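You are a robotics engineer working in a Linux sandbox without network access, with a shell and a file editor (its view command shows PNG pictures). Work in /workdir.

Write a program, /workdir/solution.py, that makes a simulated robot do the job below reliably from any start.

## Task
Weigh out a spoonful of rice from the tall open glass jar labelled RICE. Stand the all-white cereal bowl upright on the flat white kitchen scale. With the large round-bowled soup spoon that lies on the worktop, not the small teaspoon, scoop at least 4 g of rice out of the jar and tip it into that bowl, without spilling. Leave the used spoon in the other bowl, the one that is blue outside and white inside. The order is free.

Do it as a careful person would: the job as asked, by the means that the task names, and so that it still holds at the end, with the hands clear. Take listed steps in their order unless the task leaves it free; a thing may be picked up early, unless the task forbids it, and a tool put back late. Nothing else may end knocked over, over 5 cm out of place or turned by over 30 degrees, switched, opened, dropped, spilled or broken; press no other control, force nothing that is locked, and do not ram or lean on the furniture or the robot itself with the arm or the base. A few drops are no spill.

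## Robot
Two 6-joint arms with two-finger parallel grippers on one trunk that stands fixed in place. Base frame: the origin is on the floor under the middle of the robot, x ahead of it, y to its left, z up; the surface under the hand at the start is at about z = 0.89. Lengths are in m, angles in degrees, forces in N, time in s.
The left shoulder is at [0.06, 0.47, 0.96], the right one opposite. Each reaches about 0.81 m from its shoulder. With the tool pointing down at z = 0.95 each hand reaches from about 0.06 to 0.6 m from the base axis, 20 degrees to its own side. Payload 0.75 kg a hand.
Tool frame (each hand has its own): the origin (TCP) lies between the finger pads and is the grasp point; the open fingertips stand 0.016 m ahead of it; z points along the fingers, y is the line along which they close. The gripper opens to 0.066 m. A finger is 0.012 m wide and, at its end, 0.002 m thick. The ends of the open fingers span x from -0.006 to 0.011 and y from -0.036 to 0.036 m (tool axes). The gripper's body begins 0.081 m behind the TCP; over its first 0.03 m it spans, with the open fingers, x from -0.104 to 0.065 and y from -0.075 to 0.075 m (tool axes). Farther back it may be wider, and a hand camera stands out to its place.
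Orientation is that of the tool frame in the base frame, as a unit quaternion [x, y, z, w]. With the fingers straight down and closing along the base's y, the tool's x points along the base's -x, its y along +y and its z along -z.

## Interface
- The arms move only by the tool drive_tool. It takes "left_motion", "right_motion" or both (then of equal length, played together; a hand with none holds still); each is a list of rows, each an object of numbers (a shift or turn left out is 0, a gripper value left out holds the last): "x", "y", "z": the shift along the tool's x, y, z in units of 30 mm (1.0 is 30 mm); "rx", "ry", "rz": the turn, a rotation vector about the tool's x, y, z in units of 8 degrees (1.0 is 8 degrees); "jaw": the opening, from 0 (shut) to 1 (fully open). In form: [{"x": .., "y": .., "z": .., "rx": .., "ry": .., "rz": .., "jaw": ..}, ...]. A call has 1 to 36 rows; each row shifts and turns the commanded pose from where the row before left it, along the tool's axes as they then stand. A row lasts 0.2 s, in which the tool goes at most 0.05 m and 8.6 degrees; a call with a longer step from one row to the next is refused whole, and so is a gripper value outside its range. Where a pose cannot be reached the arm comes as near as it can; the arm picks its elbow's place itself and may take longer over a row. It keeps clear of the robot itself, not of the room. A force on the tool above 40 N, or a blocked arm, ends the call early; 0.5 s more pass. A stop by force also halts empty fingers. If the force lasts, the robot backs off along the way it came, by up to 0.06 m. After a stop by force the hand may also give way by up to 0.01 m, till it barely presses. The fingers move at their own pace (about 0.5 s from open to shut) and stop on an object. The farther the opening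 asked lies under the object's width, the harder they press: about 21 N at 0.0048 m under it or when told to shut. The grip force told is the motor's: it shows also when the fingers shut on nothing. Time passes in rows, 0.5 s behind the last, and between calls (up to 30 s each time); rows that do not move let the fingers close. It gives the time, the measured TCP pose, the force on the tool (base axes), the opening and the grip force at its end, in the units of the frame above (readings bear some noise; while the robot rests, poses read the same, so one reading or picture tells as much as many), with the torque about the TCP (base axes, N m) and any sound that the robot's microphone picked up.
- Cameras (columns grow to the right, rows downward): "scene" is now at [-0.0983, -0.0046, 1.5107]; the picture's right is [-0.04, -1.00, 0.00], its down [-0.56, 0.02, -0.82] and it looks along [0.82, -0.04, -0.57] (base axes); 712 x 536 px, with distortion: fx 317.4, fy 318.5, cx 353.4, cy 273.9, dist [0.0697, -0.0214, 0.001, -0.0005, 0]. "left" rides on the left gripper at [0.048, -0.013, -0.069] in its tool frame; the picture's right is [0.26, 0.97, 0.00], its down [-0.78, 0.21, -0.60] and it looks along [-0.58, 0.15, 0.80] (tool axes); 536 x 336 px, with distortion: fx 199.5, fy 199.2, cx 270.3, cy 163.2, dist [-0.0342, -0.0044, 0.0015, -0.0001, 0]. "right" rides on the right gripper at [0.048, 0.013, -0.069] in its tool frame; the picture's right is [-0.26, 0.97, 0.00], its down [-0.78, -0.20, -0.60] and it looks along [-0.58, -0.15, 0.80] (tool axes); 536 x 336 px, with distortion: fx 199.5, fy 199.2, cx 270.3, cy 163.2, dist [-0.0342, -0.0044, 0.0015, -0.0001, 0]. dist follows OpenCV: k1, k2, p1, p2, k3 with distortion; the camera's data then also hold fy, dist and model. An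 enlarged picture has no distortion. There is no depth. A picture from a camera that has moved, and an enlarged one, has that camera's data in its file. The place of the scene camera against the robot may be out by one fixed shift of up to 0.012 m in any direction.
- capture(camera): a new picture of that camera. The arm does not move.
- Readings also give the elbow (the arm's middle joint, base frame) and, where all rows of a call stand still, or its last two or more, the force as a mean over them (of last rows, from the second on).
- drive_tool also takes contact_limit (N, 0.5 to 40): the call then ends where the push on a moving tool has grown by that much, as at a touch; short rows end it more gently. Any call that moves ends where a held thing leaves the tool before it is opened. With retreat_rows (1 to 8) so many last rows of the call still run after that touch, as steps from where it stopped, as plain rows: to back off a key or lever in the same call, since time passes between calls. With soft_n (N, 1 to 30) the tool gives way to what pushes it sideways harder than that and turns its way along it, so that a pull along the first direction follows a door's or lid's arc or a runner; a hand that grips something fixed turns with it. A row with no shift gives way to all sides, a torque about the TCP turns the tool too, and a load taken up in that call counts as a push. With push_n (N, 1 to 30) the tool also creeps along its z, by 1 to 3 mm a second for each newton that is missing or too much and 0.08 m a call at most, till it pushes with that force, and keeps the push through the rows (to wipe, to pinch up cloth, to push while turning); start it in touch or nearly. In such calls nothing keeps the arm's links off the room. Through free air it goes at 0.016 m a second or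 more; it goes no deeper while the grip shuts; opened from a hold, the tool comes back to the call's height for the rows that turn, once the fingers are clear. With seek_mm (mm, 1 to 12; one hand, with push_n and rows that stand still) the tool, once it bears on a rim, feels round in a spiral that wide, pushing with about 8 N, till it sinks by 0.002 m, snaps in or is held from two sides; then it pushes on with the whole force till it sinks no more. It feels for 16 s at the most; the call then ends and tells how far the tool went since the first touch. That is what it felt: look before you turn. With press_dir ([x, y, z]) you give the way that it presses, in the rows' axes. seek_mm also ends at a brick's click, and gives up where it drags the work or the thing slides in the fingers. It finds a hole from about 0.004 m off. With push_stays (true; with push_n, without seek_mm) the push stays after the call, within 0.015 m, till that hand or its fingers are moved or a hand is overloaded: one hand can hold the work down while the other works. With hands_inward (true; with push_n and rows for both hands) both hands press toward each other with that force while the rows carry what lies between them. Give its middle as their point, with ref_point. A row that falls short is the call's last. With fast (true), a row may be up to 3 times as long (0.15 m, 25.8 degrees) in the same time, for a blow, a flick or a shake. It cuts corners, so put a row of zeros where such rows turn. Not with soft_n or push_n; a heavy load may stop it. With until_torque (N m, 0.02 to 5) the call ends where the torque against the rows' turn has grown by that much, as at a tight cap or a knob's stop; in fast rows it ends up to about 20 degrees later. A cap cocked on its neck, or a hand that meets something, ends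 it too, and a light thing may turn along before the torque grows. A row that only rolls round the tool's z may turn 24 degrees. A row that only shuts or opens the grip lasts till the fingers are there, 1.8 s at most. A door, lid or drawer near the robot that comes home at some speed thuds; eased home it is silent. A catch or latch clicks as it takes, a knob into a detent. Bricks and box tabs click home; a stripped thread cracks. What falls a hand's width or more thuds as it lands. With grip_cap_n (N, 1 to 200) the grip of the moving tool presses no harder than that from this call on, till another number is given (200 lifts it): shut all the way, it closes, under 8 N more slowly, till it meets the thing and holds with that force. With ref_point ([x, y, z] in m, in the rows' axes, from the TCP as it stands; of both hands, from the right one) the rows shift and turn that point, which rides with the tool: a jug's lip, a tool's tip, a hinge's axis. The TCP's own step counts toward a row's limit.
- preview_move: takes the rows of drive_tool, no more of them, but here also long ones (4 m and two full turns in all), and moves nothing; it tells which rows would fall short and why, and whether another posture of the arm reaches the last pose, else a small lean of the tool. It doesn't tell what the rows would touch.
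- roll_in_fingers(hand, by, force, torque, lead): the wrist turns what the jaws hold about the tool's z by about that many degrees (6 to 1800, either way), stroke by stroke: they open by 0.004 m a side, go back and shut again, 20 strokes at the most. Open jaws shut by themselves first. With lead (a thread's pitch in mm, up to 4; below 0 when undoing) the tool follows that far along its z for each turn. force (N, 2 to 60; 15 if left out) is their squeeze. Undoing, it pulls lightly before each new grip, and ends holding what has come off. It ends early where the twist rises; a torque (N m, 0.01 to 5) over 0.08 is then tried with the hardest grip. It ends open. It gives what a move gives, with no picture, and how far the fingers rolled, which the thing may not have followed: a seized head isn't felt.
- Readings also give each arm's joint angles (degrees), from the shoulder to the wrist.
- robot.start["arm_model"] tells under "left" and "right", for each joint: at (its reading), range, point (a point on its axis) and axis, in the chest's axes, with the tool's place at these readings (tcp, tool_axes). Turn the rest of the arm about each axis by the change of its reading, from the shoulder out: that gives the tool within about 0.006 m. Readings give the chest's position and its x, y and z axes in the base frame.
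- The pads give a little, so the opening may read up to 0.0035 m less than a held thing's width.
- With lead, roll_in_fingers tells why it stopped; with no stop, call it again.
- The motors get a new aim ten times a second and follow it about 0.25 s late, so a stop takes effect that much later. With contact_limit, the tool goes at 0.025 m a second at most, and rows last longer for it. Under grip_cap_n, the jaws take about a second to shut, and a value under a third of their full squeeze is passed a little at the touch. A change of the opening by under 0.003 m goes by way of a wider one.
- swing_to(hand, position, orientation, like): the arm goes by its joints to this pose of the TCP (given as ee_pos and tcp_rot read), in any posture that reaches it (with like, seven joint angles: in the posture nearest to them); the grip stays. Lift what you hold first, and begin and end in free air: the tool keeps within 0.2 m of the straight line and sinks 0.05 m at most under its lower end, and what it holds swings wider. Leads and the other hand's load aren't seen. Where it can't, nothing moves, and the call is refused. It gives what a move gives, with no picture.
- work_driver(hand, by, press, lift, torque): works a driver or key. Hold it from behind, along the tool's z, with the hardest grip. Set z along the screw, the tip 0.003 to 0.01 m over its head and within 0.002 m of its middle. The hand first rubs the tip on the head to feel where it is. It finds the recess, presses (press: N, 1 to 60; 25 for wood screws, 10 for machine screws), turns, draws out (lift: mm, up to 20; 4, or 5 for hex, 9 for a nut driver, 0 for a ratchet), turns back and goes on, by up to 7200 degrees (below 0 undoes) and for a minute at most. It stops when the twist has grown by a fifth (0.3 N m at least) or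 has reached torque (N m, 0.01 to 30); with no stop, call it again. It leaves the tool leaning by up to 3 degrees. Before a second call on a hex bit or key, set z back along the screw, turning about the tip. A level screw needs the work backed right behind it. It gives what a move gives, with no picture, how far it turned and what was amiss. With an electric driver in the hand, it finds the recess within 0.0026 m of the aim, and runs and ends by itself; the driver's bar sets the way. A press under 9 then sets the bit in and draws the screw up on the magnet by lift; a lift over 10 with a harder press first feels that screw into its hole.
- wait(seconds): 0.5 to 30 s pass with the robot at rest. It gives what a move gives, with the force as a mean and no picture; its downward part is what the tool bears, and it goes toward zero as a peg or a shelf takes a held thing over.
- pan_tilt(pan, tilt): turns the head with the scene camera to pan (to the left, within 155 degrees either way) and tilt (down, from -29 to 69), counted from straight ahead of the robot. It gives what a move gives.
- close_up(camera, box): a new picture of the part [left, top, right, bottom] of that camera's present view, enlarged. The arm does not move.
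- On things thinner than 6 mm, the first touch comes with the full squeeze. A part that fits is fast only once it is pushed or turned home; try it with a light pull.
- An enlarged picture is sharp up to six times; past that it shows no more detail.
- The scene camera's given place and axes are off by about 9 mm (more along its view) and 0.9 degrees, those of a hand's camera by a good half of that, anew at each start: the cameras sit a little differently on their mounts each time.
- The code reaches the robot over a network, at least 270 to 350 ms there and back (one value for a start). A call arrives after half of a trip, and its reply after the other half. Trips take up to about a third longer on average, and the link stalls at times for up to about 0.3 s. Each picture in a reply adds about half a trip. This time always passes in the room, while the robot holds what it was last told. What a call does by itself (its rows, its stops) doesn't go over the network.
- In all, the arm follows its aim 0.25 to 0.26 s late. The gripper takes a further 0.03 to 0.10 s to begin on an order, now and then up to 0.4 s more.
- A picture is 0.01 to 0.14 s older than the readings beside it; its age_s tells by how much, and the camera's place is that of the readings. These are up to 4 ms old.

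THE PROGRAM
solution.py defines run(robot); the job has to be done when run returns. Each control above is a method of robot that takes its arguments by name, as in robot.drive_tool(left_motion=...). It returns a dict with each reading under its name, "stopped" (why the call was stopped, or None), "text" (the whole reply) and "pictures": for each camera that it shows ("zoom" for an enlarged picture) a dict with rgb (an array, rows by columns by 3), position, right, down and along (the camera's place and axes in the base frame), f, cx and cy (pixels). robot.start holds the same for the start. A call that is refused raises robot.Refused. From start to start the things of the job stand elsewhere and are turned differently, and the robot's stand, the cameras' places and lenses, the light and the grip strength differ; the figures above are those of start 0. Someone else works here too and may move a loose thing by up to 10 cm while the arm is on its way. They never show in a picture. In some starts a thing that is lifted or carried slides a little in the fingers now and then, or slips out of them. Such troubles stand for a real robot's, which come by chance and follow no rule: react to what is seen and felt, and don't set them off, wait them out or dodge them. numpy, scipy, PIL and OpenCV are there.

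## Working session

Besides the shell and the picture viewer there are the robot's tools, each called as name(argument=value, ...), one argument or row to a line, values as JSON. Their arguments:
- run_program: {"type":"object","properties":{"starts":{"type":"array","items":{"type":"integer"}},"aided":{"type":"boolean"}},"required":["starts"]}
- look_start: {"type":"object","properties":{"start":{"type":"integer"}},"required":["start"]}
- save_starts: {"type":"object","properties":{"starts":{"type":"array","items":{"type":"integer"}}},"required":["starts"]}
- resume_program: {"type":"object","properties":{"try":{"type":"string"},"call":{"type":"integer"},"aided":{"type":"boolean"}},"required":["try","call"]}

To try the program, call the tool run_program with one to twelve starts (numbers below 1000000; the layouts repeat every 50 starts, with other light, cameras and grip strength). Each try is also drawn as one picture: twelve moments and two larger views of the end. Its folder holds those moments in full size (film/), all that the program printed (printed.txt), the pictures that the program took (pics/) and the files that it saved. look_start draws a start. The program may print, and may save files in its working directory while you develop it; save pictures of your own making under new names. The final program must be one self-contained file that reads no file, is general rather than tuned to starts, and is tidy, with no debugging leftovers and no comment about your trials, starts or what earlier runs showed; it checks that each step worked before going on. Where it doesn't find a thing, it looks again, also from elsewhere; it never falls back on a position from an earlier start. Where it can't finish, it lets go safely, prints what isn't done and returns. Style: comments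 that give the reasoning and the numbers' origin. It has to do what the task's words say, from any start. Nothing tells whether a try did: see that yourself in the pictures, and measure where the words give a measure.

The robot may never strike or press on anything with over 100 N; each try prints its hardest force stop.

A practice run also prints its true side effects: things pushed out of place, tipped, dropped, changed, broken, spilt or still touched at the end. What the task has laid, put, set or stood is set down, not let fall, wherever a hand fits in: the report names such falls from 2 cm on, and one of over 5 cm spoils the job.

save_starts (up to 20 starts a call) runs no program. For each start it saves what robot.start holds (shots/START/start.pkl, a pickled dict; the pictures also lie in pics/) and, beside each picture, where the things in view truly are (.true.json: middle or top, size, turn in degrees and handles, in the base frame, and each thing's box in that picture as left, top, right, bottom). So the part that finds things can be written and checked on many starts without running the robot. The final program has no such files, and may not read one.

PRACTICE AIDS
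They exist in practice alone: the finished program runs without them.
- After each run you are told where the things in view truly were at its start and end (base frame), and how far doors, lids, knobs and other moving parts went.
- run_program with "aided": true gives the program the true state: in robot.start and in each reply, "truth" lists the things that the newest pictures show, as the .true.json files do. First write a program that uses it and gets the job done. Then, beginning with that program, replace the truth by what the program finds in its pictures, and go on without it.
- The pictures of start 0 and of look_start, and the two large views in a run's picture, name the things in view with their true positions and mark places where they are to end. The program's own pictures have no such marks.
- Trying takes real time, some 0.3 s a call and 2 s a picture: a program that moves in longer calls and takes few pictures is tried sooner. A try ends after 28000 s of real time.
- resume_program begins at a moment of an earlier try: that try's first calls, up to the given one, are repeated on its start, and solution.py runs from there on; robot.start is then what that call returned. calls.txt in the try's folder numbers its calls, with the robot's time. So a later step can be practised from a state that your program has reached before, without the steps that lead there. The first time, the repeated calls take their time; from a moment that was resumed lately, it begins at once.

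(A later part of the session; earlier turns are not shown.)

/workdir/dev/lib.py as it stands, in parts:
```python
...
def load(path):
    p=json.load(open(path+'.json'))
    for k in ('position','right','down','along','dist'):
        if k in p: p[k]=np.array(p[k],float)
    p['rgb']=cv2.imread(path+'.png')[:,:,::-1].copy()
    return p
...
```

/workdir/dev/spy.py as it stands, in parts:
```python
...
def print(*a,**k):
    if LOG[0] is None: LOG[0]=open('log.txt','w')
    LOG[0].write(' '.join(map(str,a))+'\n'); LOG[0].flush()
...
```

```bash
cd /workdir; cat dev/src/c_vision.py; cat dev/spy.py; cat dev/lg2.sh; cat dev/wrapper.py
```

```text
# ------------------------------------------------------------------ seeing

class View:
    """One picture, free of distortion, with the camera's pose."""

    def __init__(self, picture, fix):
        self.picture = picture
        self.pose = shift(picture["position"])
        axes = np.c_[picture["right"], picture["down"], picture["along"]]
        self.pose[:3, :3] = Rotation.from_matrix(axes).as_matrix()
        self.pose = fix @ self.pose
        self.eye = place(self.pose)
        self.rgb = np.ascontiguousarray(picture["rgb"], np.uint8)
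        self.f, self.centre = picture["f"], np.array([picture["cx"], picture["cy"]])
        self.lens = np.array([[self.f, 0, self.centre[0]], [0, picture.get("fy", self.f), self.centre[1]], [0, 0, 1]])
        self.dist = np.array(picture.get("dist", np.zeros(5)), float)
        if self.dist.any():
            # Doubled in size too, so that both edges of a thin handle show.
            self.f, self.centre = 2 * self.f, 2 * self.centre
            plain = np.array([[self.f, 0, self.centre[0]], [0, self.f, self.centre[1]], [0, 0, 1]])
            size = (2 * self.rgb.shape[1], 2 * self.rgb.shape[0])
            maps = cv2.initUndistortRectifyMap(self.lens, self.dist, None, plain, size, cv2.CV_32FC1)
            self.rgb = cv2.remap(self.rgb, *maps, cv2.INTER_CUBIC, borderMode=cv2.BORDER_REPLICATE)
        self.edges, self.fields = self.find_edges(), {}

    def find_edges(self):
        """Thin edges, each as the cosine and sine of twice its direction.

        Faint and strong edges count alike once they stand out of the grain, so
        the light doesn't matter. When they are blurred, edges that run all ways,
        as in the rice, cancel out.
        """
        image = cv2.GaussianBlur(np.float32(self.rgb), (0, 0), 1.2)
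        gx, gy = (cv2.Sobel(image, -1, *order, scale=1 / 8) for order in ((1, 0), (0, 1)))
        cos, sin = (gx * gx - gy * gy).mean(2), (2 * gx * gy).mean(2)
        power, angle = np.hypot(cos, sin), np.arctan2(sin, cos) / 2
        v, u = np.indices(power.shape, np.float32)
        crest = np.ones(power.shape, bool)
        for side in (1, -1):
            crest &= power >= cv2.remap(power, u + side * np.cos(angle), v + side * np.sin(angle), cv2.INTER_LINEAR)
        grain = 4 * np.sqrt(np.percentile(power, 30)) + 0.004 * image.mean(2) + 0.01
        return np.float32(np.dstack([-cos, -sin]) * (crest / (power + grain ** 2))[..., None])

    def field(self, blur):
        """The edges blurred by about so many pixels; a clean edge keeps the height 1."""
        sigma = 1.2 * 2 ** (max(0, round(2 * np.log2(blur / 1.2))) / 2)
        if sigma not in self.fields:
            self.fields[sigma] = cv2.GaussianBlur(self.edges, (0, 0), sigma) * np.float32(np.sqrt(2 * np.pi) * sigma)
        return self.fields[sigma]

    def pixels(self, points):
        p = apply(inv(self.pose), points)
        return self.centre + self.f * p[..., :2] / np.maximum(p[..., 2:], 1e-3)

    def sample(self, image, points):
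        return cv2.remap(image, np.float32(self.pixels(points)[None]), None, cv2.INTER_LINEAR)[0].astype(float)

    def box_round(self, points):
        """The part of the camera's own picture that holds these points."""
        uv = cv2.projectPoints(apply(inv(self.pose), points), np.zeros(3), np.zeros(3), self.lens, self.dist)[0][:, 0]
        size = np.array(np.shape(self.picture["rgb"])[1::-1])
        half = size / 2 * np.clip((np.ptp(uv, axis=0) / size).max(), 1 / 6, 1)  # sharp up to six times
        middle = np.clip((uv.min(0) + uv.max(0)) / 2, half, size - half)
        return [int(v) for v in np.r_[middle - half, middle + half]]

    def trace(self, poses, edges):
        """Where a shape's edges lie at each pose, which way they run, and how far off they are."""
        local, edges = np.float32(inv(self.pose) @ poses), np.float32(edges)
        p = local[:, :3, :3] @ edges[:, :3].T + local[:, :3, 3:]
        d = local[:, :3, :3] @ edges[:, 3:].T
        depth = np.maximum(p[:, 2], 1e-3)
        x, y = p[:, 0] / depth, p[:, 1] / depth
        dx, dy = d[:, 0] - x * d[:, 2], d[:, 1] - y * d[:, 2]
        length = np.sqrt(dx * dx + dy * dy + 1e-12)
        return x, y, dx / length, dy / length, depth

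    def support(self, poses, edges, blur):
        """For each pose, the share of the shape's edges that the picture shows within blur (m)."""
        x, y, dx, dy, depth = self.trace(poses, edges)
        field = self.field(blur * self.f / max(np.median(depth[:, 0]), 0.1))
        e = cv2.remap(field, np.float32(self.f * x + self.centre[0]), np.float32(self.f * y + self.centre[1]),
                      cv2.INTER_LINEAR)
        return np.minimum((dx * dx - dy * dy) * e[..., 0] + 2 * dx * dy * e[..., 1], 1).mean(1)

    def shows(self, shape, T):
        return self.support(T[None], shape(apply(inv(T), self.eye)), 0.001)[0]


def fit(views, shape, guess, spread, coarse=0.004, fine=0.001, tries=15000):
    """The poses at which a shape fits the views, as (support, pose), the best first.

    spread bounds the search round the guess: three shifts and three turns in the
    guess's axes. Random poses are tried on blurred edges; the best of them then
    climb, each by itself, while the blur shrinks from coarse to fine.
    """
    spread = np.array(spread, float)

    def poses_of(steps):
        poses = np.tile(guess, (len(steps), 1, 1))
        poses[:, :3, 3] += steps[:, :3] @ guess[:3, :3].T
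        poses[:, :3, :3] = guess[:3, :3] @ Rotation.from_rotvec(steps[:, 3:], degrees=True).as_matrix()
        return poses

    def edges_at(step):
        return [shape(apply(inv(poses_of(step[None])[0]), view.eye)) for view in views]

    def rate(steps, edges, blur):
        parts = map(poses_of, np.array_split(steps, 1 + len(steps) // 4000))
        support = np.hstack([np.mean([v.support(p, e, blur) for v, e in zip(views, edges)], axis=0) for p in parts])
        return support - (np.abs(steps) > spread).any(1)

    def climb(steps, edges, blurs, brood):
        # Moves are drawn so that each of them shifts the outline by about the blur.
        tiny = np.repeat([1e-4, 0.05], 3)
        nudged, slopes = poses_of(steps[0] + np.r_[np.zeros((1, 6)), np.diag(tiny)]), []
        for view, e in zip(views, edges):
            x, y, dx, dy, depth = view.trace(nudged, e)
            slopes.append(((x[1:] - x[0]) * dy[0] - (y[1:] - y[0]) * dx[0]) * depth[0] * (spread / tiny)[:, None])
        slopes = np.hstack(slopes)
        for blur in blurs:
            root = np.linalg.cholesky(inv(slopes @ slopes.T / slopes.shape[1] / blur ** 2 + 9 * np.eye(6)))
            size = RNG.choice([0.15, 0.3, 0.6], (len(steps), brood, 1))
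            size[:, 0] = 0
            tried = steps[:, None] + size * (RNG.standard_normal((len(steps), brood, 6)) @ root.T) * spread
            support = rate(tried.reshape(-1, 6), edges, blur).reshape(len(steps), brood)
            steps = tried[np.arange(len(steps)), support.argmax(1)]
        return steps, support.max(1)

    def best_distinct(steps, support, count):
        steps = steps[np.argsort(-support)[:40 * count]]
        marks = np.c_[steps[:, :3], 0.05 * np.radians(steps[:, 3:])]
        chosen, left = [], np.arange(len(steps))
        while len(left) and len(chosen) < count:
            chosen.append(left[0])
            left = left[norm(marks[left] - marks[left[0]], axis=1) > 2 * coarse]
        return steps[chosen]

    edges = edges_at(np.zeros(6))
    steps = RNG.uniform(-1, 1, (tries, 6)) * spread
    steps = best_distinct(steps, rate(steps, edges, coarse), 80)
    middle = max(fine, coarse / 2.5)
    found = []
    for step in best_distinct(*climb(steps, edges, np.geomspace(coarse, middle, 10), 24), 8):
        for blurs in (np.geomspace(middle, fine, 6), [fine] * 4):
            (step,), (support,) = climb(step[None], edges_at(step), blurs, 100)
        found.append((float(support), poses_of(step[None])[0]))
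    return sorted(found, key=lambda f: -f[0])


def blueness(view, bowl):
    """How much bluer a bowl's near outer wall is than its far inner wall (log of a ratio).

    The bluest part of the wall counts, as the jar may hide the rest. The blue bowl
    gives 0.25 to 0.65, the white one 0.05 at most.
    """
    facing = bowl @ rot("z", bearing(apply(inv(bowl), view.eye)))
    near = np.roll(ring(0.0625, -0.012), 8, axis=0)[:17]
    outside, inside = (view.sample(view.rgb, apply(facing, near * side)) + 3 for side in ((1, 1, 1), (-0.95, 0.95, 1)))
    return np.percentile(np.log(outside[:, 2] / outside[:, 0]), 85) - np.median(np.log(inside[:, 2] / inside[:, 0]))


def graininess(view, jar):
    """The share of edge pixels in the jar's lower half: rice is full of them, bare glass isn't."""
    across = np.linspace(-0.02, 0.02, 9)
    inside = apply(jar, lattice(across, across, np.linspace(-0.11, -0.06, 9)))
    return view.sample(norm(view.edges, axis=2), inside).mean()


def darkness(view, spoon):
    """How much light a spoon gives back against what lies round it; steel on the white worktop gives half."""
    along = np.linspace(-0.06, -0.14, 9)
    on = np.r_[ring(0.016, -0.003)[::3], lattice(along, (0,), (-0.005,))]
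    off = np.r_[ring(0.034, -0.01)[::3], lattice(along, (-0.018, 0.018), (-0.01,))]
    on, off = (np.median(view.sample(view.rgb, apply(spoon, points))) for points in (on, off))
    return (on + 1) / (off + 1)


# The display's digits from 0 to 9, each stretched to 9 by 12 cells.
FONT = """
@@FONT@@
"""
GLYPHS = [cv2.resize(np.float32([[".+#".find(c) for c in row] for row in FONT.split()[digit::10]]), (27, 36))
          for digit in range(10)]


def grams_on(view, scale):
    """The number on the display, or None."""
    cells = lattice(DISPLAY_X + np.linspace(0.011, -0.011, 88), np.linspace(0.028, -0.028, 224), (0,))
    grey = view.sample(view.rgb, apply(scale, cells)).mean(1).reshape(88, 224)
    ink = grey < 0.62 * cv2.blur(cv2.dilate(grey, np.ones((21, 21))), (21, 21))
    columns = np.flatnonzero(ink.sum(0) > 2)
    if len(columns) < 30:
        return None
    number = ink[:, columns[0]:columns[np.diff(columns).argmax()] + 1]  # the widest gap is that before the unit
    number = number[number.sum(1) > 2]
    count = round(number.shape[1] / (0.78 * len(number) + 1))  # digits nearly touch, but all are equally wide
    if not 0 < count < 5:
        return None
    number = np.pad(cv2.resize(np.float32(number), (27 * count, 36), interpolation=cv2.INTER_AREA), ((2, 2), (5, 5)))
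    likeness = np.array([[cv2.matchTemplate(number[:, 27 * k:27 * k + 37], glyph, cv2.TM_CCOEFF_NORMED).max()
                          for glyph in GLYPHS] for k in range(count)])
    return int("".join(map(str, likeness.argmax(1)))) if likeness.max(1).min() > 0.75 else None


"""dev wrapper: logs calls, fits and errors against the truth"""
import sys,os,pickle,time,traceback
import numpy as np, cv2
import core
from core import *
from tp import spoon_angles
np.set_printoptions(precision=1,suppress=True,linewidth=220)
LOG=[None]
def print(*a,**k):
    if LOG[0] is None: LOG[0]=open('log.txt','w')
    LOG[0].write(' '.join(map(str,a))+'\n'); LOG[0].flush()
def both(*a):
    import builtins; builtins.print(*a); print('>>',*a)
def true_poses(truth):
    out={'bowl':[],'jar':[],'scale':[],'spoon':[]}
    for t in truth:
        n=t['name']
        if n=='cereal bowl': out['bowl'].append(shift(t['centre'])@shift(0,0,.030))
        if n=='rice jar': out['jar'].append(shift(t['centre'])@shift(0,0,.0635))
        if n=='kitchen scale pan': out['scale'].append(shift(t['top'])@rot('z',t['yaw']+90))
        if n=='soup spoon':
            p,r=spoon_angles(t)
            out['spoon']+=[shift(t['centre'])@rot('z',t['yaw'])@rot('y',p)@rot('x',s*r)@shift(.064,0,.0045) for s in (1,-1)]
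    return out
GROUP=dict(bowl_shape='bowl',ring_shape='jar',jar_shape='jar',scale_shape='scale',display_shape='scale',spoon_shape='spoon',held_spoon_shape='spoon',laden_spoon_shape='spoon')
class Spy:
    def __init__(s,robot):
        s.r=robot; s.start=robot.start; s.Refused=robot.Refused; s.log=[]; s.truth=robot.start.get('truth',[]); s.n=0; s.t=0; s.last=robot.start
    def __getattr__(s,name):
        def f(**kw):
            s.n+=1
            try: r=getattr(s.r,name)(**kw)
            except s.Refused as e:
                print(f'  [{s.n}] {name} REFUSED {e}'); raise
            if 'truth' in r: s.truth=r['truth']
            s.t=r.get('t',s.t)
            for cam,p in (r.get('pictures') or {}).items(): p['cam']=kw.get('camera'); p['call']=s.n; p['truth']=r.get('truth')
            if 'left_ee_pos' in r: s.last=r
            who=[f.name for f in traceback.extract_stack() if f.filename.endswith('core.py')]
            s.log.append(dict(n=s.n,name=name,kw=kw,who=who,r={k:v for k,v in r.items() if k!='pictures'}))
            if name in('drive_tool','swing_to'):
                h=kw.get('hand') or ('left' if 'left_motion' in kw else 'right')
                print(f"  [{s.n}] t={s.t:.0f} {'/'.join(who[2:])} {h} {np.array(r[h+'_ee_pos'])*1000} q{np.round(np.delete(r[h+'_joint angles'],2))} F{np.array(r[h+'_ft_force'])} gap {r[h+'_finger_gap']*1000:.1f}",r['stopped'] or '', [l for l in r['text'].split('\n') if 'sound' in l.lower() or 'heard' in l.lower()] or '')
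            return r
        return f
def install(spy):
    os.makedirs('fits',exist_ok=True); real=core.fit; count=[0]
    def fit(views,shape,guess,spread,**kw):
        t=time.process_time(); res=real(views,shape,guess,spread,**kw); count[0]+=1
        who=[f.name for f in traceback.extract_stack() if f.filename.endswith('core.py')]
        name=shape.__name__; T=res[0][1]
        truth=sum([v.picture.get('truth') or [] for v in views],[])
        c=true_poses(truth).get(GROUP.get(name),[])
        G=min(c,key=lambda G:norm(place(G)-place(T))+1e-4*norm(turn_of(inv(G)@T))) if c else None
        err='' if G is None else f'err {(place(T)-place(G))*1000} rot {turn_of(inv(G)@T) if GROUP[name] in("spoon","scale") else np.degrees(T[:2,2])}'
        print(f"F{count[0]} {'/'.join(who[2:])} {name} {[v.picture.get('cam') for v in views]} sup {' '.join('%.2f'%r[0] for r in res[:4])} at {place(T)*1000} moved {(place(T)-place(guess))*1000} {err} {time.process_time()-t:.1f}s",flush=True)
        pics=[]
        for v in views:
            p=dict(v.picture); f=f"fits/p{p['call']:03d}.png"
            if not os.path.exists(f): cv2.imwrite(f,np.ascontiguousarray(p['rgb'][:,:,::-1]))
            p['rgb']=f; p['pose']=v.pose; pics.append(p)
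        pickle.dump(dict(pics=pics,shape=name,guess=guess,spread=spread,kw=kw,res=res,true=G,who=who),open(f'fits/{count[0]:03d}.pkl','wb'))
        return res
    core.fit=fit
    gr=core.grams_on
    def grams_on(*a):
        g=gr(*a); both('grams',g); return g
    core.grams_on=grams_on
    chk=core.Arm.check
    def check(arm,reply):
        spy.log[-1]['aim']=arm.aim.copy(); spy.log[-1]['side']=arm.side; return chk(arm,reply)
    core.Arm.check=check
def run(robot,body=None):
    spy=Spy(robot); install(spy); core.print=both
    try: (body or core.run)(spy)
    finally: pickle.dump(spy.log,open('log.pkl','wb'))
# lg2.sh RUN START regex [max]
sh /workdir/dev/lg.sh $1 $2 | sed -E 's/(weigh_out_rice|choose_grip|take_spoon|survey|post_second_eye|must_see_hold|find_white_bowl)\///g; s/see_hold\/spoon_at/see/; s/\[.scene., .right.\]/SR/; s/\[.(s|r|l)[a-z]+.\]/\1/' | grep -E "$3" | head -${4:-60} | cut -c1-150
import sys; sys.path.insert(0,'/workdir/dev')
import spy
def run(robot): spy.run(robot)
```

```bash
cd /workdir/dev; cat lg.sh; ls ../runs | tail -8; sh lg2.sh 37 100 'pinch|>>|back_off|put_spoon' 70
```

```text
# lg.sh RUN START from to : compact log
f=$(ls -d /workdir/runs/$(printf %03d $1)_start$2)/log.txt
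sed -E 's/\[ +/[/g; s/ +\]/]/g; s/  +/ /g; s/\.( |\])/\1/g; s/(stand_bowl_on_scale|take_spoon)\///; s/\/(glide\/)?drive//; s/\/travel\/swing/~/; s/_shape//; s/ [0-9.]+s$//; s/ at \[[^]]*\]//; s/ (left|right) \[/ [/; s/sup ([0-9.]+)( [0-9.]+)*/\1/; s/([0-9][0-9])\.[0-9]/\1/g' $f | sed -n "${3:-1},${4:-999}p" | cut -c1-170
035_start1026
036_start1026
037_start100
037_start1026
037_start109
037_start123
037_start141
037_start189
>> grams 254
>> Setback: the spoon is no longer where it was
>> grams 254
 [84] t=143 turn_spoon/pinch_spoon~ [425 185 964] q[38 23 77 -0 81 -0] F[-14 12 -4.9] gap 66 
F43 turn_spoon/pinch_spoon spoon l 0.62 moved [1.3 -0.8 -1.6] err [5.3 -6.3 -2.3] rot [1.5 -6.3 -0.1]
 [86] t=146 turn_spoon/pinch_spoon [428 179 933] q[44 25 80 -14 76 7] F[0.4 0.3 3.5] gap 39 
 [87] t=148 turn_spoon/pinch_spoon/close_on_handle/reach [430 183 918] q[43 26 82 -13 74 8] F[3.2 -4.2 5.6] gap 39 
 [88] t=151 turn_spoon/pinch_spoon/close_on_handle/press_down [430 183 910] q[43 26 83 -14 72 9] F[-2 -0.5 5.3] gap 39 
 [89] t=154 turn_spoon/pinch_spoon/close_on_handle/press_down [430 183 910] q[43 26 83 -14 72 9] F[1.8 -2.8 9.9] gap 39 
 [90] t=155 turn_spoon/pinch_spoon/close_on_handle [430 183 910] q[43 26 83 -14 72 9] F[-5.9 4.6 3.2] gap 39 
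 [91] t=156 turn_spoon/pinch_spoon/close_on_handle/set_jaw [429 183 908] q[43 26 83 -13 72 9] F[-7.5 6.6 -0.6] gap 17 
 [92] t=159 turn_spoon/pinch_spoon/close_on_handle/press_down [429 183 908] q[43 26 83 -13 72 9] F[1.3 -4.4 14] gap 16 
 [93] t=160 turn_spoon/pinch_spoon/close_on_handle [429 183 908] q[43 26 83 -13 72 9] F[-7.2 5.5 6.4] gap 16 
 [94] t=162 turn_spoon/pinch_spoon/close_on_handle/grip/set_jaw [429 183 907] q[43 26 83 -14 72 9] F[-5.8 4.7 2.5] gap 6.5 
 [95] t=164 turn_spoon/pinch_spoon [428 184 925] q[43 26 81 -13 76 8] F[-1.8 1.3 -9.4] gap 6.5 
 [97] t=170 turn_spoon/put_spoon_down/press_down [431 181 912] q[38 25 84 0 70 -26] F[4.2 -4.2 5.2] gap 6.5 
 [98] t=173 turn_spoon/put_spoon_down/press_down [432 181 905] q[38 25 85 0 68 -26] F[5.5 -4.3 8.9] gap 1.9 
>> Setback: the left hand lost its hold
 [102] t=180 put_spoon_back~ [429 181 973] q[43 24 75 -13 83 6] F[2.8 -2 6.1] gap 1.9 
 [103] t=182 put_spoon_back [428 181 925] q[44 26 80 -13 76 8] F[3.8 -3 4.6] gap 1.9 
 [104] t=184 put_spoon_back/put_spoon_down/press_down [428 181 910] q[44 27 82 -14 73 9] F[3.7 -4.4 7.1] gap 1.9 
 [105] t=187 put_spoon_back/put_spoon_down/press_down [428 181 907] q[44 27 82 -14 73 9] F[1.4 -1.6 9.7] gap 1.5 
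 [106] t=190 put_spoon_back/put_spoon_down/press_down [428 181 907] q[44 27 82 -14 73 9] F[-0.3 0.8 8] gap 1.8 
 [107] t=192 put_spoon_back/put_spoon_down/release/set_jaw [434 189 910] q[43 26 83 -15 73 9] F[9.7 -2.8 14] gap 37 
 [108] t=194 put_spoon_back/put_spoon_down [425 178 949] q[44 25 77 -13 81 7] F[-2.7 0.9 -9.3] gap 39 
>> grams 254
 [138] t=242 pinch_spoon~ [429 202 1026] q[36 15 77 -0 81 -36] F[9.9 -8.2 0.4] gap 65 
 [139] t=244 pinch_spoon~ [435 203 956] q[20 8 115 66 43 -98] F[14 -5.1 -1.9] gap 65 
F62 pinch_spoon spoon l 0.51 moved [-9.3 -2 -10] err [-6.2 -6.5 -11] rot [1.1 2.2 -0.6]
 [141] t=247 pinch_spoon [426 201 940] q[18 12 115 70 50 -96] F[-12 3.1 1.8] gap 39 
 [142] t=248 pinch_spoon/close_on_handle/reach [427 203 917] q[18 15 116 73 48 -100] F[3.4 -0.9 6.1] gap 39 
 [143] t=251 pinch_spoon/close_on_handle/press_down [427 203 903] q[18 17 117 76 48 -105] F[-2.3 2.7 10] gap 38 
 [144] t=254 pinch_spoon/close_on_handle/press_down [427 203 903] q[18 17 117 76 48 -105] F[-1.4 2.3 9] gap 38 
 [145] t=255 pinch_spoon/close_on_handle [427 203 903] q[18 17 117 76 48 -104] F[-1.6 2.1 5.3] gap 38 
 [146] t=257 pinch_spoon/close_on_handle/set_jaw [426 204 900] q[18 17 117 75 48 -104] F[2.2 1.4 4.1] gap 17 
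 [147] t=260 pinch_spoon/close_on_handle/press_down [427 203 900] q[18 17 117 76 47 -105] F[-2.3 4 9.5] gap 16 
 [148] t=261 pinch_spoon/close_on_handle [427 203 900] q[18 17 117 76 47 -104] F[-1.7 2.1 4.8] gap 16 
 [149] t=262 pinch_spoon/close_on_handle/grip/set_jaw [427 203 900] q[18 17 117 76 48 -104] F[-3 0.8 5] gap 8.1 
 [150] t=264 pinch_spoon/release/set_jaw [424 202 901] q[18 17 117 75 48 -104] F[-5.8 3.6 9.1] gap 25 
 [151] t=265 pinch_spoon [425 202 905] q[18 16 117 73 48 -102] F[-3.4 -0.7 -8] gap 26 
 [152] t=267 pinch_spoon/close_on_handle/reach [429 194 916] q[19 16 115 73 48 -99] F[-1 1.4 -8.3] gap 26 
 [153] t=270 pinch_spoon/close_on_handle/press_down [435 192 905] q[19 18 116 77 46 -106] F[4.3 -0.6 6.5] gap 26 
 [154] t=272 pinch_spoon/close_on_handle/press_down [436 191 900] q[19 18 116 79 46 -108] F[-2.8 2.9 8.3] gap 26 
 [155] t=275 pinch_spoon/close_on_handle/press_down [436 191 901] q[19 18 116 79 46 -108] F[-2.1 3.7 9.1] gap 26 
 [156] t=276 pinch_spoon/close_on_handle [435 191 901] q[19 18 116 79 46 -108] F[-2.6 2.3 5.3] gap 26 
 [157] t=278 pinch_spoon/close_on_handle/set_jaw [436 191 900] q[19 18 116 79 46 -107] F[3 0.8 3.4] gap 16 
 [158] t=281 pinch_spoon/close_on_handle/press_down [436 191 899] q[19 18 116 79 46 -108] F[1.1 2.3 9.2] gap 15 
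 [159] t=282 pinch_spoon/close_on_handle [436 191 900] q[19 18 116 79 46 -108] F[2.7 -0.3 4.8] gap 15 
 [160] t=284 pinch_spoon/close_on_handle/grip/set_jaw [435 191 899] q[19 18 116 79 46 -107] F[0.6 -0.3 3.7] gap 6.3 
 [161] t=286 pinch_spoon/release/set_jaw [432 189 901] q[19 18 116 78 47 -108] F[-3.3 2.7 8.5] gap 25 
 [162] t=287 pinch_spoon [431 189 901] q[19 18 116 78 47 -106] F[0 -3.9 -2.8] gap 26 
 [163] t=288 pinch_spoon/close_on_handle/reach [423 213 909] q[16 15 118 72 49 -101] F[13 -5.4 -6.6] gap 26 
>> Setback: the left arm doesn't follow its aim
>> grams 254
 [196] t=341 pinch_spoon~ [438 207 1034] q[18 0 112 64 47 -99] F[15 -5.5 0.7] gap 65 
 [197] t=343 pinch_spoon~ [444 206 969] q[18 9 112 65 46 -99] F[-1.2 0.2 2.2] gap 65 
F81 pinch_spoon spoon l 0.44 moved [-7.9 -2.9 -13] err [-5.3 -7.5 -14] rot [-1.8 0.8 -0.4]
 [199] t=345 pinch_spoon [435 206 934] q[16 15 112 67 54 -95] F[-15 2.6 1.2] gap 39 
 [200] t=347 pinch_spoon/close_on_handle/reach [436 202 918] q[17 17 112 70 52 -98] F[5 -0.7 5.6] gap 39 
 [201] t=350 pinch_spoon/close_on_handle/press_down [437 201 903] q[17 19 113 73 51 -103] F[-0.6 4.2 10] gap 38 
 [202] t=352 pinch_spoon/close_on_handle/press_down [437 201 903] q[17 19 113 73 51 -103] F[-1.3 2.8 9.5] gap 38 
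 [203] t=353 pinch_spoon/close_on_handle [437 201 903] q[17 19 113 73 51 -102] F[-1.6 2 6] gap 38 
 [204] t=355 pinch_spoon/close_on_handle/set_jaw [437 201 902] q[17 19 113 73 51 -102] F[2.3 0 4.2] gap 16 
 [205] t=358 pinch_spoon/close_on_handle/press_down [437 201 900] q[17 20 113 73 51 -103] F[0.9 2.8 8.1] gap 16 
 [206] t=361 pinch_spoon/close_on_handle/press_down [437 201 900] q[17 20 113 74 51 -103] F[1.1 2.3 8.5] gap 16 
 [207] t=362 pinch_spoon/close_on_handle [437 201 900] q[17 20 113 73 51 -103] F[1.2 0.6 4.9] gap 16 
 [208] t=364 pinch_spoon/close_on_handle/grip/set_jaw [437 201 899] q[17 20 113 73 51 -103] F[0.7 0.1 4.1] gap 7.2 
 [209] t=365 pinch_spoon [435 202 918] q[17 17 112 68 53 -97] F[-2.8 0.5 -9.4] gap 7.2 
>> grams 257
>> grams 260
```

```bash
cd /workdir/dev; cat > aimlog.py <<'E'
import sys,pickle,glob,numpy as np
np.set_printoptions(precision=1,suppress=True,linewidth=200)
d=glob.glob('/workdir/runs/'+sys.argv[1])[0]; lo,hi=int(sys.argv[2]),int(sys.argv[3])
f=glob.glob(d+'/**/log.pkl',recursive=True)[0]
for e in pickle.load(open(f,'rb')):
    if lo<=e['n']<=hi and 'aim' in e:
        s=e['side']; r=e['r']; p=np.array(r[s+'_ee_pos'])*1000
        print(e['n'],'/'.join(e['who'][-4:-1]),p,'aim-pose',e['aim'][:3,3]*1000-p,'F',np.array(r[s+'_ft_force']),'gap %.1f'%(r[s+'_finger_gap']*1000), {k:v for k,v in e['kw'].items() if k in('push_n',)})
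E
python3 aimlog.py '037_start100' 60 110
```

```text
68 carry_on/post_second_eye/set_jaw [ 271.5 -602.  1194.7] aim-pose [-1.5  2.   5.3] F [ 3.1 -2.3 -0.4] gap 65.6 {}
69 carry_on/post_second_eye/travel [ 433.2 -416.3 1201.6] aim-pose [0.6 1.9 2.4] F [ 0.9 -3.   5. ] gap 65.6 {}
81 take_spoon/sight_spoon/set_jaw [ 271.6  602.1 1194.9] aim-pose [-1.6 -2.1  5.1] F [2.4 4.7 5.9] gap 66.0 {}
82 take_spoon/sight_spoon/travel [418.1 193.  965.3] aim-pose [ 3.  -3.7  5.7] F [-13.9  11.2  -2.7] gap 66.0 {}
84 turn_spoon/pinch_spoon/travel [425.2 185.6 964.2] aim-pose [ 2.1 -3.3  6.8] F [-14.6  12.   -4.9] gap 66.0 {}
86 turn_spoon/pinch_spoon/glide [428.2 179.5 933.1] aim-pose [ 0.4 -0.5  3.3] F [0.4 0.3 3.5] gap 39.9 {}
87 close_on_handle/reach/glide [430.7 183.1 918.8] aim-pose [0.4 0.3 2.3] F [ 3.2 -4.2  5.6] gap 39.9 {}
88 pinch_spoon/close_on_handle/press_down [430.6 183.2 910. ] aim-pose [ 0.5  0.2 11.1] F [-2.  -0.5  5.3] gap 39.9 {'push_n': 4}
89 pinch_spoon/close_on_handle/press_down [430.7 183.2 910. ] aim-pose [0.3 0.3 2.3] F [ 1.8 -2.8  9.9] gap 39.8 {'push_n': 4}
90 turn_spoon/pinch_spoon/close_on_handle [430.6 183.2 910.1] aim-pose [0.5 0.3 5.2] F [-5.9  4.6  3.2] gap 39.9 {}
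91 pinch_spoon/close_on_handle/set_jaw [429.6 183.9 908.2] aim-pose [ 1.5 -0.4  7.1] F [-7.5  6.6 -0.6] gap 17.1 {}
92 pinch_spoon/close_on_handle/press_down [429.8 183.8 908. ] aim-pose [ 1.3 -0.3  7.3] F [ 1.3 -4.4 14. ] gap 16.8 {'push_n': 4}
93 turn_spoon/pinch_spoon/close_on_handle [429.8 183.8 908. ] aim-pose [ 1.5 -0.4 10.1] F [-7.2  5.5  6.4] gap 16.8 {}
94 close_on_handle/grip/set_jaw [429.8 183.6 907.8] aim-pose [ 1.5 -0.2 10.3] F [-5.8  4.7  2.5] gap 6.5 {}
95 turn_spoon/pinch_spoon/glide [428.5 184.2 925. ] aim-pose [ 3.7 -4.4 32.5] F [-1.8  1.3 -9.4] gap 6.5 {}
96 take_spoon/turn_spoon/glide [429.4 182.2 926.5] aim-pose [ 2.6 -1.2 26.3] F [ 4.6 -4.4 -3.7] gap 6.5 {}
97 turn_spoon/put_spoon_down/press_down [431.1 181.2 912.7] aim-pose [ 0.9 -0.2 40.1] F [ 4.2 -4.2  5.2] gap 6.5 {'push_n': 4}
98 turn_spoon/put_spoon_down/press_down [432.6 181.5 905.9] aim-pose [ 1.1 -1.5 33.1] F [ 5.5 -4.3  8.9] gap 1.9 {'push_n': 4}
100 run/back_off/rise [ 429.2  183.1 1004.1] aim-pose [ 2.7 -1.3 54.9] F [-1.3  1.6 -9.7] gap 1.9 {}
101 run/back_off [ 429.3  182.8 1002. ] aim-pose [ 0. -0.  2.] F [ 4.  -2.3  6.2] gap 1.9 {}
102 back_off/put_spoon_back/travel [429.2 181.5 973.5] aim-pose [-0.3 -0.6  2.4] F [ 2.8 -2.   6.1] gap 1.9 {}
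103 back_off/put_spoon_back/glide [428.  181.6 925.7] aim-pose [ 0.  -0.9  3.2] F [ 3.8 -3.   4.6] gap 1.9 {}
104 put_spoon_back/put_spoon_down/press_down [428.2 181.7 910.2] aim-pose [-0.2 -1.  18.7] F [ 3.7 -4.4  7.1] gap 1.9 {'push_n': 4}
105 put_spoon_back/put_spoon_down/press_down [428.3 181.7 907.7] aim-pose [-0.1 -0.9  5.7] F [ 1.4 -1.6  9.7] gap 1.5 {'push_n': 4}
106 put_spoon_back/put_spoon_down/press_down [428.3 181.6 907.6] aim-pose [ 0.  -0.8  3.3] F [-0.3  0.8  8. ] gap 1.8 {'push_n': 4}
107 put_spoon_down/release/set_jaw [434.8 189.  910.4] aim-pose [-6.5 -8.3  0.4] F [ 9.7 -2.8 14.1] gap 37.9 {}
108 put_spoon_back/put_spoon_down/glide [425.8 178.8 949.4] aim-pose [ 2.5 -1.7 25.6] F [-2.7  0.9 -9.3] gap 39.7 {}
109 survey/park/travel [ 273.3 -602.  1191.2] aim-pose [-3.3  2.   8.8] F [ 1.3  0.5 -9.5] gap 65.6 {}
110 survey/park/travel [ 273.6  603.2 1195.6] aim-pose [-3.6 -3.2  4.4] F [9.  5.1 9.4] gap 39.7 {}
```

```bash
cd /workdir/dev; cat ho.py; python3 ho.py 037_start100 84 112; python3 - <<'E'
import pickle
L=pickle.load(open('/workdir/runs/037_start100/log.pkl','rb'))
for e in L:
    if e['n'] in (88,98): print(e['r']['text'][:900]); print()
E
```

```text
import sys,pickle,core
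from core import *
from spy import true_poses
from fv import rundir
np.set_printoptions(precision=0,suppress=True,linewidth=200)
L=pickle.load(open(rundir(sys.argv[1])+'/log.pkl','rb')); lo,hi=int(sys.argv[2]),int(sys.argv[3])
for e in L:
    r=e['r']
    if not lo<=e['n']<=hi or 'left_ee_pos' not in r: continue
    T=shift(r['left_ee_pos']); T[:3,:3]=Rotation.from_quat(r['left_tcp_rot']).as_matrix()
    S=true_poses(r.get('truth') or [])['spoon']
    if not S: continue
    H=inv(S[0])@T
    roll=np.degrees(np.arcsin(S[0][2,1])); troll=np.degrees(np.arcsin(T[2,1]))
    print(e['n'],'/'.join(e['who'][2:])[-32:],'gap %.1f'%(1000*r['left_finger_gap']),'sq %.0f'%r['left_finger_force'],'tip',1000*apply(H,FINGERTIPS),'spoon |roll| %.0f pitch %.0f tool roll %.0f'%(abs(roll),-np.degrees(np.arcsin(S[0][2,0])),troll),'z %.0f'%(1000*S[0][2,3]))
84 n_spoon/pinch_spoon/travel/swing gap 66.0 sq 0 tip [-82.  15.  43.] spoon |roll| 17 pitch -1 tool roll 0 z 904
86 rn_spoon/pinch_spoon/glide/drive gap 39.9 sq 0 tip [-76.   7.  13.] spoon |roll| 17 pitch -1 tool roll 13 z 904
87 lose_on_handle/reach/glide/drive gap 39.9 sq 0 tip [-76.   7.  -2.] spoon |roll| 17 pitch -1 tool roll 13 z 904
88 close_on_handle/press_down/drive gap 39.9 sq 0 tip [-76.   4. -10.] spoon |roll| 17 pitch -1 tool roll 13 z 904
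89 close_on_handle/press_down/drive gap 39.8 sq 0 tip [-76.   4. -10.] spoon |roll| 17 pitch -1 tool roll 13 z 904
90 inch_spoon/close_on_handle/drive gap 39.9 sq 0 tip [-76.   4. -10.] spoon |roll| 17 pitch -1 tool roll 13 z 904
91 on/close_on_handle/set_jaw/drive gap 17.1 sq 0 tip [-78.  -4. -10.] spoon |roll| 13 pitch -1 tool roll 13 z 904
92 close_on_handle/press_down/drive gap 16.8 sq 0 tip [-78.  -4. -10.] spoon |roll| 13 pitch -1 tool roll 13 z 904
93 inch_spoon/close_on_handle/drive gap 16.8 sq 0 tip [-78.  -4. -10.] spoon |roll| 13 pitch -1 tool roll 13 z 904
94 ose_on_handle/grip/set_jaw/drive gap 6.5 sq 26 tip [-77.  -3. -11.] spoon |roll| 12 pitch -1 tool roll 13 z 904
95 rn_spoon/pinch_spoon/glide/drive gap 6.5 sq 25 tip [-78.  -3. -11.] spoon |roll| 15 pitch 3 tool roll 13 z 917
96 ake_spoon/turn_spoon/glide/drive gap 6.5 sq 26 tip [-79.  -4. -12.] spoon |roll| 28 pitch -2 tool roll -0 z 926
97 /put_spoon_down/press_down/drive gap 6.5 sq 26 tip [-79.  -5. -13.] spoon |roll| 27 pitch -3 tool roll 0 z 915
98 /put_spoon_down/press_down/drive gap 1.9 sq 26 tip [-80. -13.  -5.] spoon |roll| 82 pitch -8 tool roll 1 z 913
99 poon_down/press_down/drive/check gap 1.9 sq 26 tip [-80. -13.  -4.] spoon |roll| 82 pitch -8 tool roll 1 z 913
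100 rise/drive gap 1.9 sq 26 tip [-80. -13.  -5.] spoon |roll| 87 pitch -3 tool roll -1 z 1006
101 swing gap 1.9 sq 26 tip [-79. -13.  -5.] spoon |roll| 87 pitch -3 tool roll -1 z 1003
102 put_spoon_back/travel/swing gap 1.9 sq 26 tip [-79.  -9.  -8.] spoon |roll| 78 pitch -1 tool roll 13 z 970
103 put_spoon_back/glide/drive gap 1.9 sq 26 tip [-78. -10.  -7.] spoon |roll| 77 pitch 2 tool roll 13 z 919
104 /put_spoon_down/press_down/drive gap 1.9 sq 26 tip [-79. -11.  -7.] spoon |roll| 77 pitch -4 tool roll 13 z 912
105 /put_spoon_down/press_down/drive gap 1.5 sq 26 tip [-78. -11.  -7.] spoon |roll| 78 pitch -6 tool roll 13 z 912
106 /put_spoon_down/press_down/drive gap 1.8 sq 26 tip [-79. -11.  -7.] spoon |roll| 78 pitch -6 tool roll 13 z 912
107 spoon_down/release/set_jaw/drive gap 37.9 sq 0 tip [-83.  -4.  -8.] spoon |roll| 13 pitch -1 tool roll 14 z 904
108 _back/put_spoon_down/glide/drive gap 39.7 sq 0 tip [-76.  -7.  33.] spoon |roll| 13 pitch -1 tool roll 13 z 904
109 survey/park/travel/swing gap 39.7 sq 0 tip [-76.  -6.  34.] spoon |roll| 13 pitch -1 tool roll 13 z 904
110 survey/park/travel/swing gap 39.7 sq 0 tip [-515.   43.  278.] spoon |roll| 13 pitch -1 tool roll -1 z 904
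111 survey/turn_head gap 39.7 sq 0 tip [-515.   43.  278.] spoon |roll| 13 pitch -1 tool roll -1 z 904
t: 150.8
left_ee_pos: [0.4306, 0.1832, 0.91]
left_tcp_rot: [0.329, 0.938, 0.104, 0.039]
left_ft_force: [-2.0, -0.5, 5.3]
left_mean force: [2.24, -3.07, 8.86]
left_ft_torque: [-0.41, -0.05, -0.09]
left_finger_gap: 0.0399
left_finger_force: 0.1
left_joint angles: [43.2, 26.1, 0.0, 83.0, -13.5, 72.1, 8.7]
left_elbow: [0.1947, 0.342, 1.2044]
right_ee_pos: [0.4348, -0.4156, 1.1993]
right_tcp_rot: [0.667, 0.443, 0.467, -0.375]
right_ft_force: [-0.7, 0.3, 0.9]
right_mean force: [-0.54, 0.61, 1.57]
right_ft_torque: [-0.19, -0.01, -0.03]
right_finger_gap: 0.0656
right_finger_force: 0.0
right_joint angles: [-22.0, -3.5, 0.0, 94.8, 73.4, 93.7, 92.6]
right_elbow: [0.0996, -0.4838, 1.2602]
left joints allow a turn about the tool's z of: [180.0, -160.0]
chest position: [-0.0002, -0.0001, 0.9601]
chest axes: [[1.0, 0.0, 0.0001], [0.0, 1.0, 0.0], [-0.0001, 0.0, 1.0]]
head pan, tilt: [0.1, 42.0]

t: 172.9
left_ee_pos: [0.4326, 0.1815, 0.9059]
left_tcp_rot: [0.525, 0.851, -0.005, 0.02]
left_ft_force: [5.5, -4.3, 8.9]
left_mean force: [4.72, -3.75, 8.58]
left_ft_torque: [0.05, 0.08, 0.02]
left_finger_gap: 0.0019
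left_finger_force: 26.1
left_joint angles: [37.6, 25.0, 0.0, 84.8, 0.3, 67.9, -26.0]
left_elbow: [0.2044, 0.362, 1.2058]
right_ee_pos: [0.4349, -0.4153, 1.1984]
right_tcp_rot: [0.668, 0.442, 0.467, -0.376]
right_ft_force: [-1.7, -0.2, 0.3]
right_mean force: [-1.15, 0.66, 0.03]
right_ft_torque: [-0.08, 0.0, -0.05]
right_finger_gap: 0.0656
right_finger_force: 0.1
right_joint angles: [-22.0, -3.3, 0.0, 94.9, 73.5, 93.8, 92.6]
right_elbow: [0.1039, -0.4863, 1.2616]
left joints allow a turn about the tool's z of: [150.0, -200.0]
chest position: [-0.0002, -0.0002, 0.9601]
chest axes: [[1.0, 0.0, 0.0001], [0.0, 1.0, 0.0001], [-0.0001, -0.0001, 1.0]]
head pan, tilt: [0.1, 42.0]
```

```bash
cd /workdir/dev; sh lg2.sh 37 141 'pinch|>>|sight|search spoon' 75
```

```text
>> Setback: the white bowl isn't where it was seen
>> grams 254
F31 find/search spoon s 0.79 moved [-76 61 0] err [-9.9 1 0] rot [0 0 -0.4]
F32 find/search spoon s 0.89 moved [-7.2 -5.3 8.1] err [-17 -4.2 8.1] rot [-1.1 -0.5 -0.2]
 [65] t=120 sight_spoon/set_jaw [270 601 1196] q[-43 -25 90 13 101 -38] F[0.7 0.9 0.2] gap 66 
 [66] t=124 sight_spoon~ [454 324 967] q[18 2 108 6 51 163] F[-0.1 1 6.7] gap 66 
F33 sight_spoon/steer spoon l 0.69 moved [12 7.8 -10] err [2.9 8.4 -10] rot [-9.5 -3.6 -6.3]
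 [68] t=129 turn_spoon/pinch_spoon~ [464 324 965] q[20 16 87 0 78 162] F[-15 6.4 -4.2] gap 66 
F34 turn_spoon/pinch_spoon spoon l 0.64 moved [-0.8 3.9 -7.6] err [2 12 -7.6] rot [-5.8 -4.9 -5.7]
 [70] t=132 turn_spoon/pinch_spoon [466 325 937] q[21 16 92 -4 70 165] F[2.6 -0.5 5.6] gap 40 
 [71] t=133 turn_spoon/pinch_spoon/close_on_handle/reach [466 326 917] q[21 18 94 -4 67 165] F[2.8 -0.9 6.5] gap 40 
 [72] t=136 turn_spoon/pinch_spoon/close_on_handle/press_down [467 327 905] q[21 19 95 -4 65 166] F[-1.4 0.4 6.1] gap 39 
 [73] t=139 turn_spoon/pinch_spoon/close_on_handle/press_down [467 327 905] q[21 19 95 -4 65 166] F[3 -0.9 14] gap 39 
 [74] t=140 turn_spoon/pinch_spoon/close_on_handle [467 327 905] q[21 19 95 -4 65 166] F[0.7 -2.2 10] gap 39 
 [75] t=142 turn_spoon/pinch_spoon/close_on_handle/set_jaw [467 327 905] q[21 19 95 -4 65 165] F[2 -1.2 11] gap 18 
 [76] t=145 turn_spoon/pinch_spoon/close_on_handle/press_down [467 327 905] q[21 19 95 -4 65 165] F[0.6 -0.7 9.1] gap 18 
 [77] t=146 turn_spoon/pinch_spoon/close_on_handle [467 327 905] q[21 19 95 -4 65 165] F[-6.9 1.5 -0.1] gap 17 
 [78] t=148 turn_spoon/pinch_spoon/close_on_handle/grip/set_jaw [466 328 905] q[21 19 95 -4 66 165] F[-10 3.8 0.7] gap 6.0 
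 [79] t=149 turn_spoon/pinch_spoon [466 327 925] q[21 18 92 -4 70 165] F[-0.6 1.3 -9.1] gap 6.0 
F35 find/search spoon s 0.63 moved [48 74 0] err [-11 -3.9 -0.7] rot [17 1 -1.4]
F36 find/search spoon s 0.88 moved [-8.9 -5.2 10] err [-21 -6.6 9.9] rot [-1.8 0.2 -0.4]
 [90] t=176 sight_spoon/set_jaw [272 603 1192] q[-43 -25 90 14 101 -38] F[0.7 2.3 -5.5] gap 65 
 [91] t=178 sight_spoon~ [447 353 971] q[17 11 93 0 76 34] F[2.7 -0.4 6] gap 65 
F37 sight_spoon/steer spoon l 0.75 moved [18 0.4 -6.5] err [9.5 0.4 -7.2] rot [2.1 -4.4 -4.3]
 [93] t=183 pinch_spoon~ [451 357 959] q[30 -3 126 -55 36 82] F[14 -7.6 -2] gap 65 
F38 pinch_spoon spoon l 0.59 moved [5.3 -11 5] err [14 -11 4.3] rot [2.5 -4.1 -5.2]
 [95] t=186 pinch_spoon [454 345 940] q[35 4 124 -64 45 87] F[-9.9 9.2 0.8] gap 39 
 [96] t=188 pinch_spoon/close_on_handle/reach [456 346 917] q[35 7 124 -68 43 91] F[-0.7 -1.9 5.9] gap 39 
 [97] t=191 pinch_spoon/close_on_handle/press_down [457 345 917] q[35 7 124 -68 43 92] F[-4 -1.2 10] gap 39 
 [98] t=192 pinch_spoon/close_on_handle [457 345 917] q[35 7 124 -69 43 92] F[-0.3 -0.6 8.3] gap 39 
 [99] t=194 pinch_spoon/close_on_handle/set_jaw [456 346 915] q[35 7 124 -68 43 92] F[1.1 -1.8 5.5] gap 16 
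 [100] t=196 pinch_spoon/close_on_handle/press_down [456 345 914] q[35 7 125 -69 43 93] F[-3.6 -0.6 9.1] gap 15 
 [101] t=197 pinch_spoon/close_on_handle [456 345 915] q[35 7 125 -69 43 92] F[-2.2 1.5 4] gap 16 
 [102] t=199 pinch_spoon/close_on_handle/grip/set_jaw [455 346 915] q[35 7 125 -68 43 92] F[0 2.7 5.2] gap 2.0 
>> Setback: the left hand missed its grip
>> grams 254
F54 find/search spoon s 0.73 moved [52 47 0] err [-10 0.8 0] rot [0 0 0.9]
F55 find/search spoon s 0.89 moved [1.6 -0.4 -0.2] err [-9.1 0.4 -0.2] rot [-1.5 -0.9 0]
 [131] t=246 sight_spoon/set_jaw [271 602 1195] q[-42 -25 90 13 101 -38] F[2.8 4.2 3.7] gap 65 
 [132] t=248 sight_spoon~ [447 362 971] q[15 10 94 0 76 4] F[1.9 -0.1 6.2] gap 65 
F56 sight_spoon/steer spoon l 0.72 moved [15 -2.3 -9.1] err [6.5 -2.1 -9.1] rot [2.6 -1.6 -4.7]
 [134] t=252 turn_spoon/pinch_spoon~ [461 365 966] q[14 13 91 0 77 -1] F[-16 3.4 -4.6] gap 65 
F57 turn_spoon/pinch_spoon spoon l 0.18 moved [-1.3 -13 13] err [-77 -6.1 13] rot [-19 7.7 -14]
>> Setback: the spoon is no longer where it was
>> grams 254
F73 find/search spoon s 0.73 moved [139 39 0] err [-6.4 1.6 0] rot [0 0 0.6]
F74 find/search spoon s 0.88 moved [-15 -7.3 13] err [-21 -5.7 13] rot [-3.4 0.2 1.1]
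 [164] t=298 sight_spoon/set_jaw [271 602 1194] q[-43 -25 90 14 101 -38] F[2.7 1 1.9] gap 65 
 [165] t=300 sight_spoon~ [531 354 964] q[14 27 69 0 84 4] F[-19 4.9 -3.1] gap 65 
F75 sight_spoon/steer spoon l 0.72 moved [11 -3.9 -9.5] err [5.8 -2.3 -9.5] rot [2 -1.7 -4]
 [167] t=305 pinch_spoon~ [535 357 952] q[13 8 109 4 26 -5] F[17 -3.8 -2.2] gap 65 
F76 pinch_spoon spoon l 0.57 moved [0.4 -9.9 -5.4] err [6.2 -12 -5.4] rot [2.9 -3.5 -4.9]
 [169] t=308 pinch_spoon [535 351 945] q[14 8 112 -3 19 -1] F[2.5 0.1 7.2] gap 39 
 [170] t=309 pinch_spoon/close_on_handle/reach [536 347 919] q[15 11 114 -5 15 2] F[-0.3 0.6 5] gap 39 
 [171] t=312 pinch_spoon/close_on_handle/press_down [537 347 908] q[15 12 115 -6 12 3] F[-7.5 -0.1 6.7] gap 39 
 [172] t=315 pinch_spoon/close_on_handle/press_down [537 347 908] q[15 12 115 -6 12 3] F[-5.5 0.1 11] gap 39 
 [173] t=316 pinch_spoon/close_on_handle [537 347 908] q[15 12 115 -6 12 3] F[-0.2 0.4 7.1] gap 39 
 [174] t=318 pinch_spoon/close_on_handle/set_jaw [538 352 908] q[14 12 115 -6 12 3] F[-2 2.3 3.7] gap 17 
 [175] t=321 pinch_spoon/close_on_handle/press_down [538 352 908] q[14 12 115 -6 12 3] F[-3.3 4.1 12] gap 17 
 [176] t=322 pinch_spoon/close_on_handle [538 352 908] q[14 12 115 -6 12 3] F[-5.2 2.9 9] gap 17 
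 [177] t=324 pinch_spoon/close_on_handle/grip/set_jaw [538 352 908] q[14 12 115 -6 12 3] F[-0.4 2.4 8] gap 6.7 
 [178] t=326 pinch_spoon/release/set_jaw [536 344 908] q[15 12 115 -6 12 3] F[-6.2 1.6 8] gap 26 
 [179] t=327 pinch_spoon [533 346 908] q[15 12 114 -4 14 2] F[-0.3 0.3 -10] gap 26 
 [180] t=328 pinch_spoon/close_on_handle/reach [526 356 918] q[14 10 116 -5 15 2] F[16 -4.7 -5] gap 26 
 [181] t=330 pinch_spoon/close_on_handle/reach [526 351 919] q[15 9 116 -3 14 0] F[15 -3.7 -3.4] gap 26 
 [182] t=332 pinch_spoon/close_on_handle/press_down [527 350 908] q[15 11 118 -5 8 2] F[2.3 0.1 7.2] gap 26 
 [183] t=335 pinch_spoon/close_on_handle/press_down [527 350 908] q[15 11 118 -5 8 2] F[-1.6 1.6 8.2] gap 26 
 [184] t=336 pinch_spoon/close_on_handle [527 350 908] q[15 11 118 -5 8 2] F[-3.2 1.7 5.1] gap 26 
 [185] t=338 pinch_spoon/close_on_handle/set_jaw [528 352 908] q[14 11 118 -6 8 2] F[-4.4 3.5 4.5] gap 17 
 [186] t=341 pinch_spoon/close_on_handle/press_down [528 351 907] q[14 11 118 -6 8 3] F[-3.1 0.6 12] gap 17 
 [187] t=342 pinch_spoon/close_on_handle [528 351 907] q[14 11 118 -6 7 2] F[-5.9 1.5 7.9] gap 17 
 [188] t=344 pinch_spoon/close_on_handle/grip/set_jaw [529 352 907] q[14 11 118 -6 8 3] F[-3.6 4.8 4] gap 7.8 
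 [189] t=346 pinch_spoon [525 349 910] q[15 10 117 -4 13 1] F[0.4 2.1 -11] gap 7.8 
>> Setback: the left arm doesn't follow its aim
>> grams 254
```

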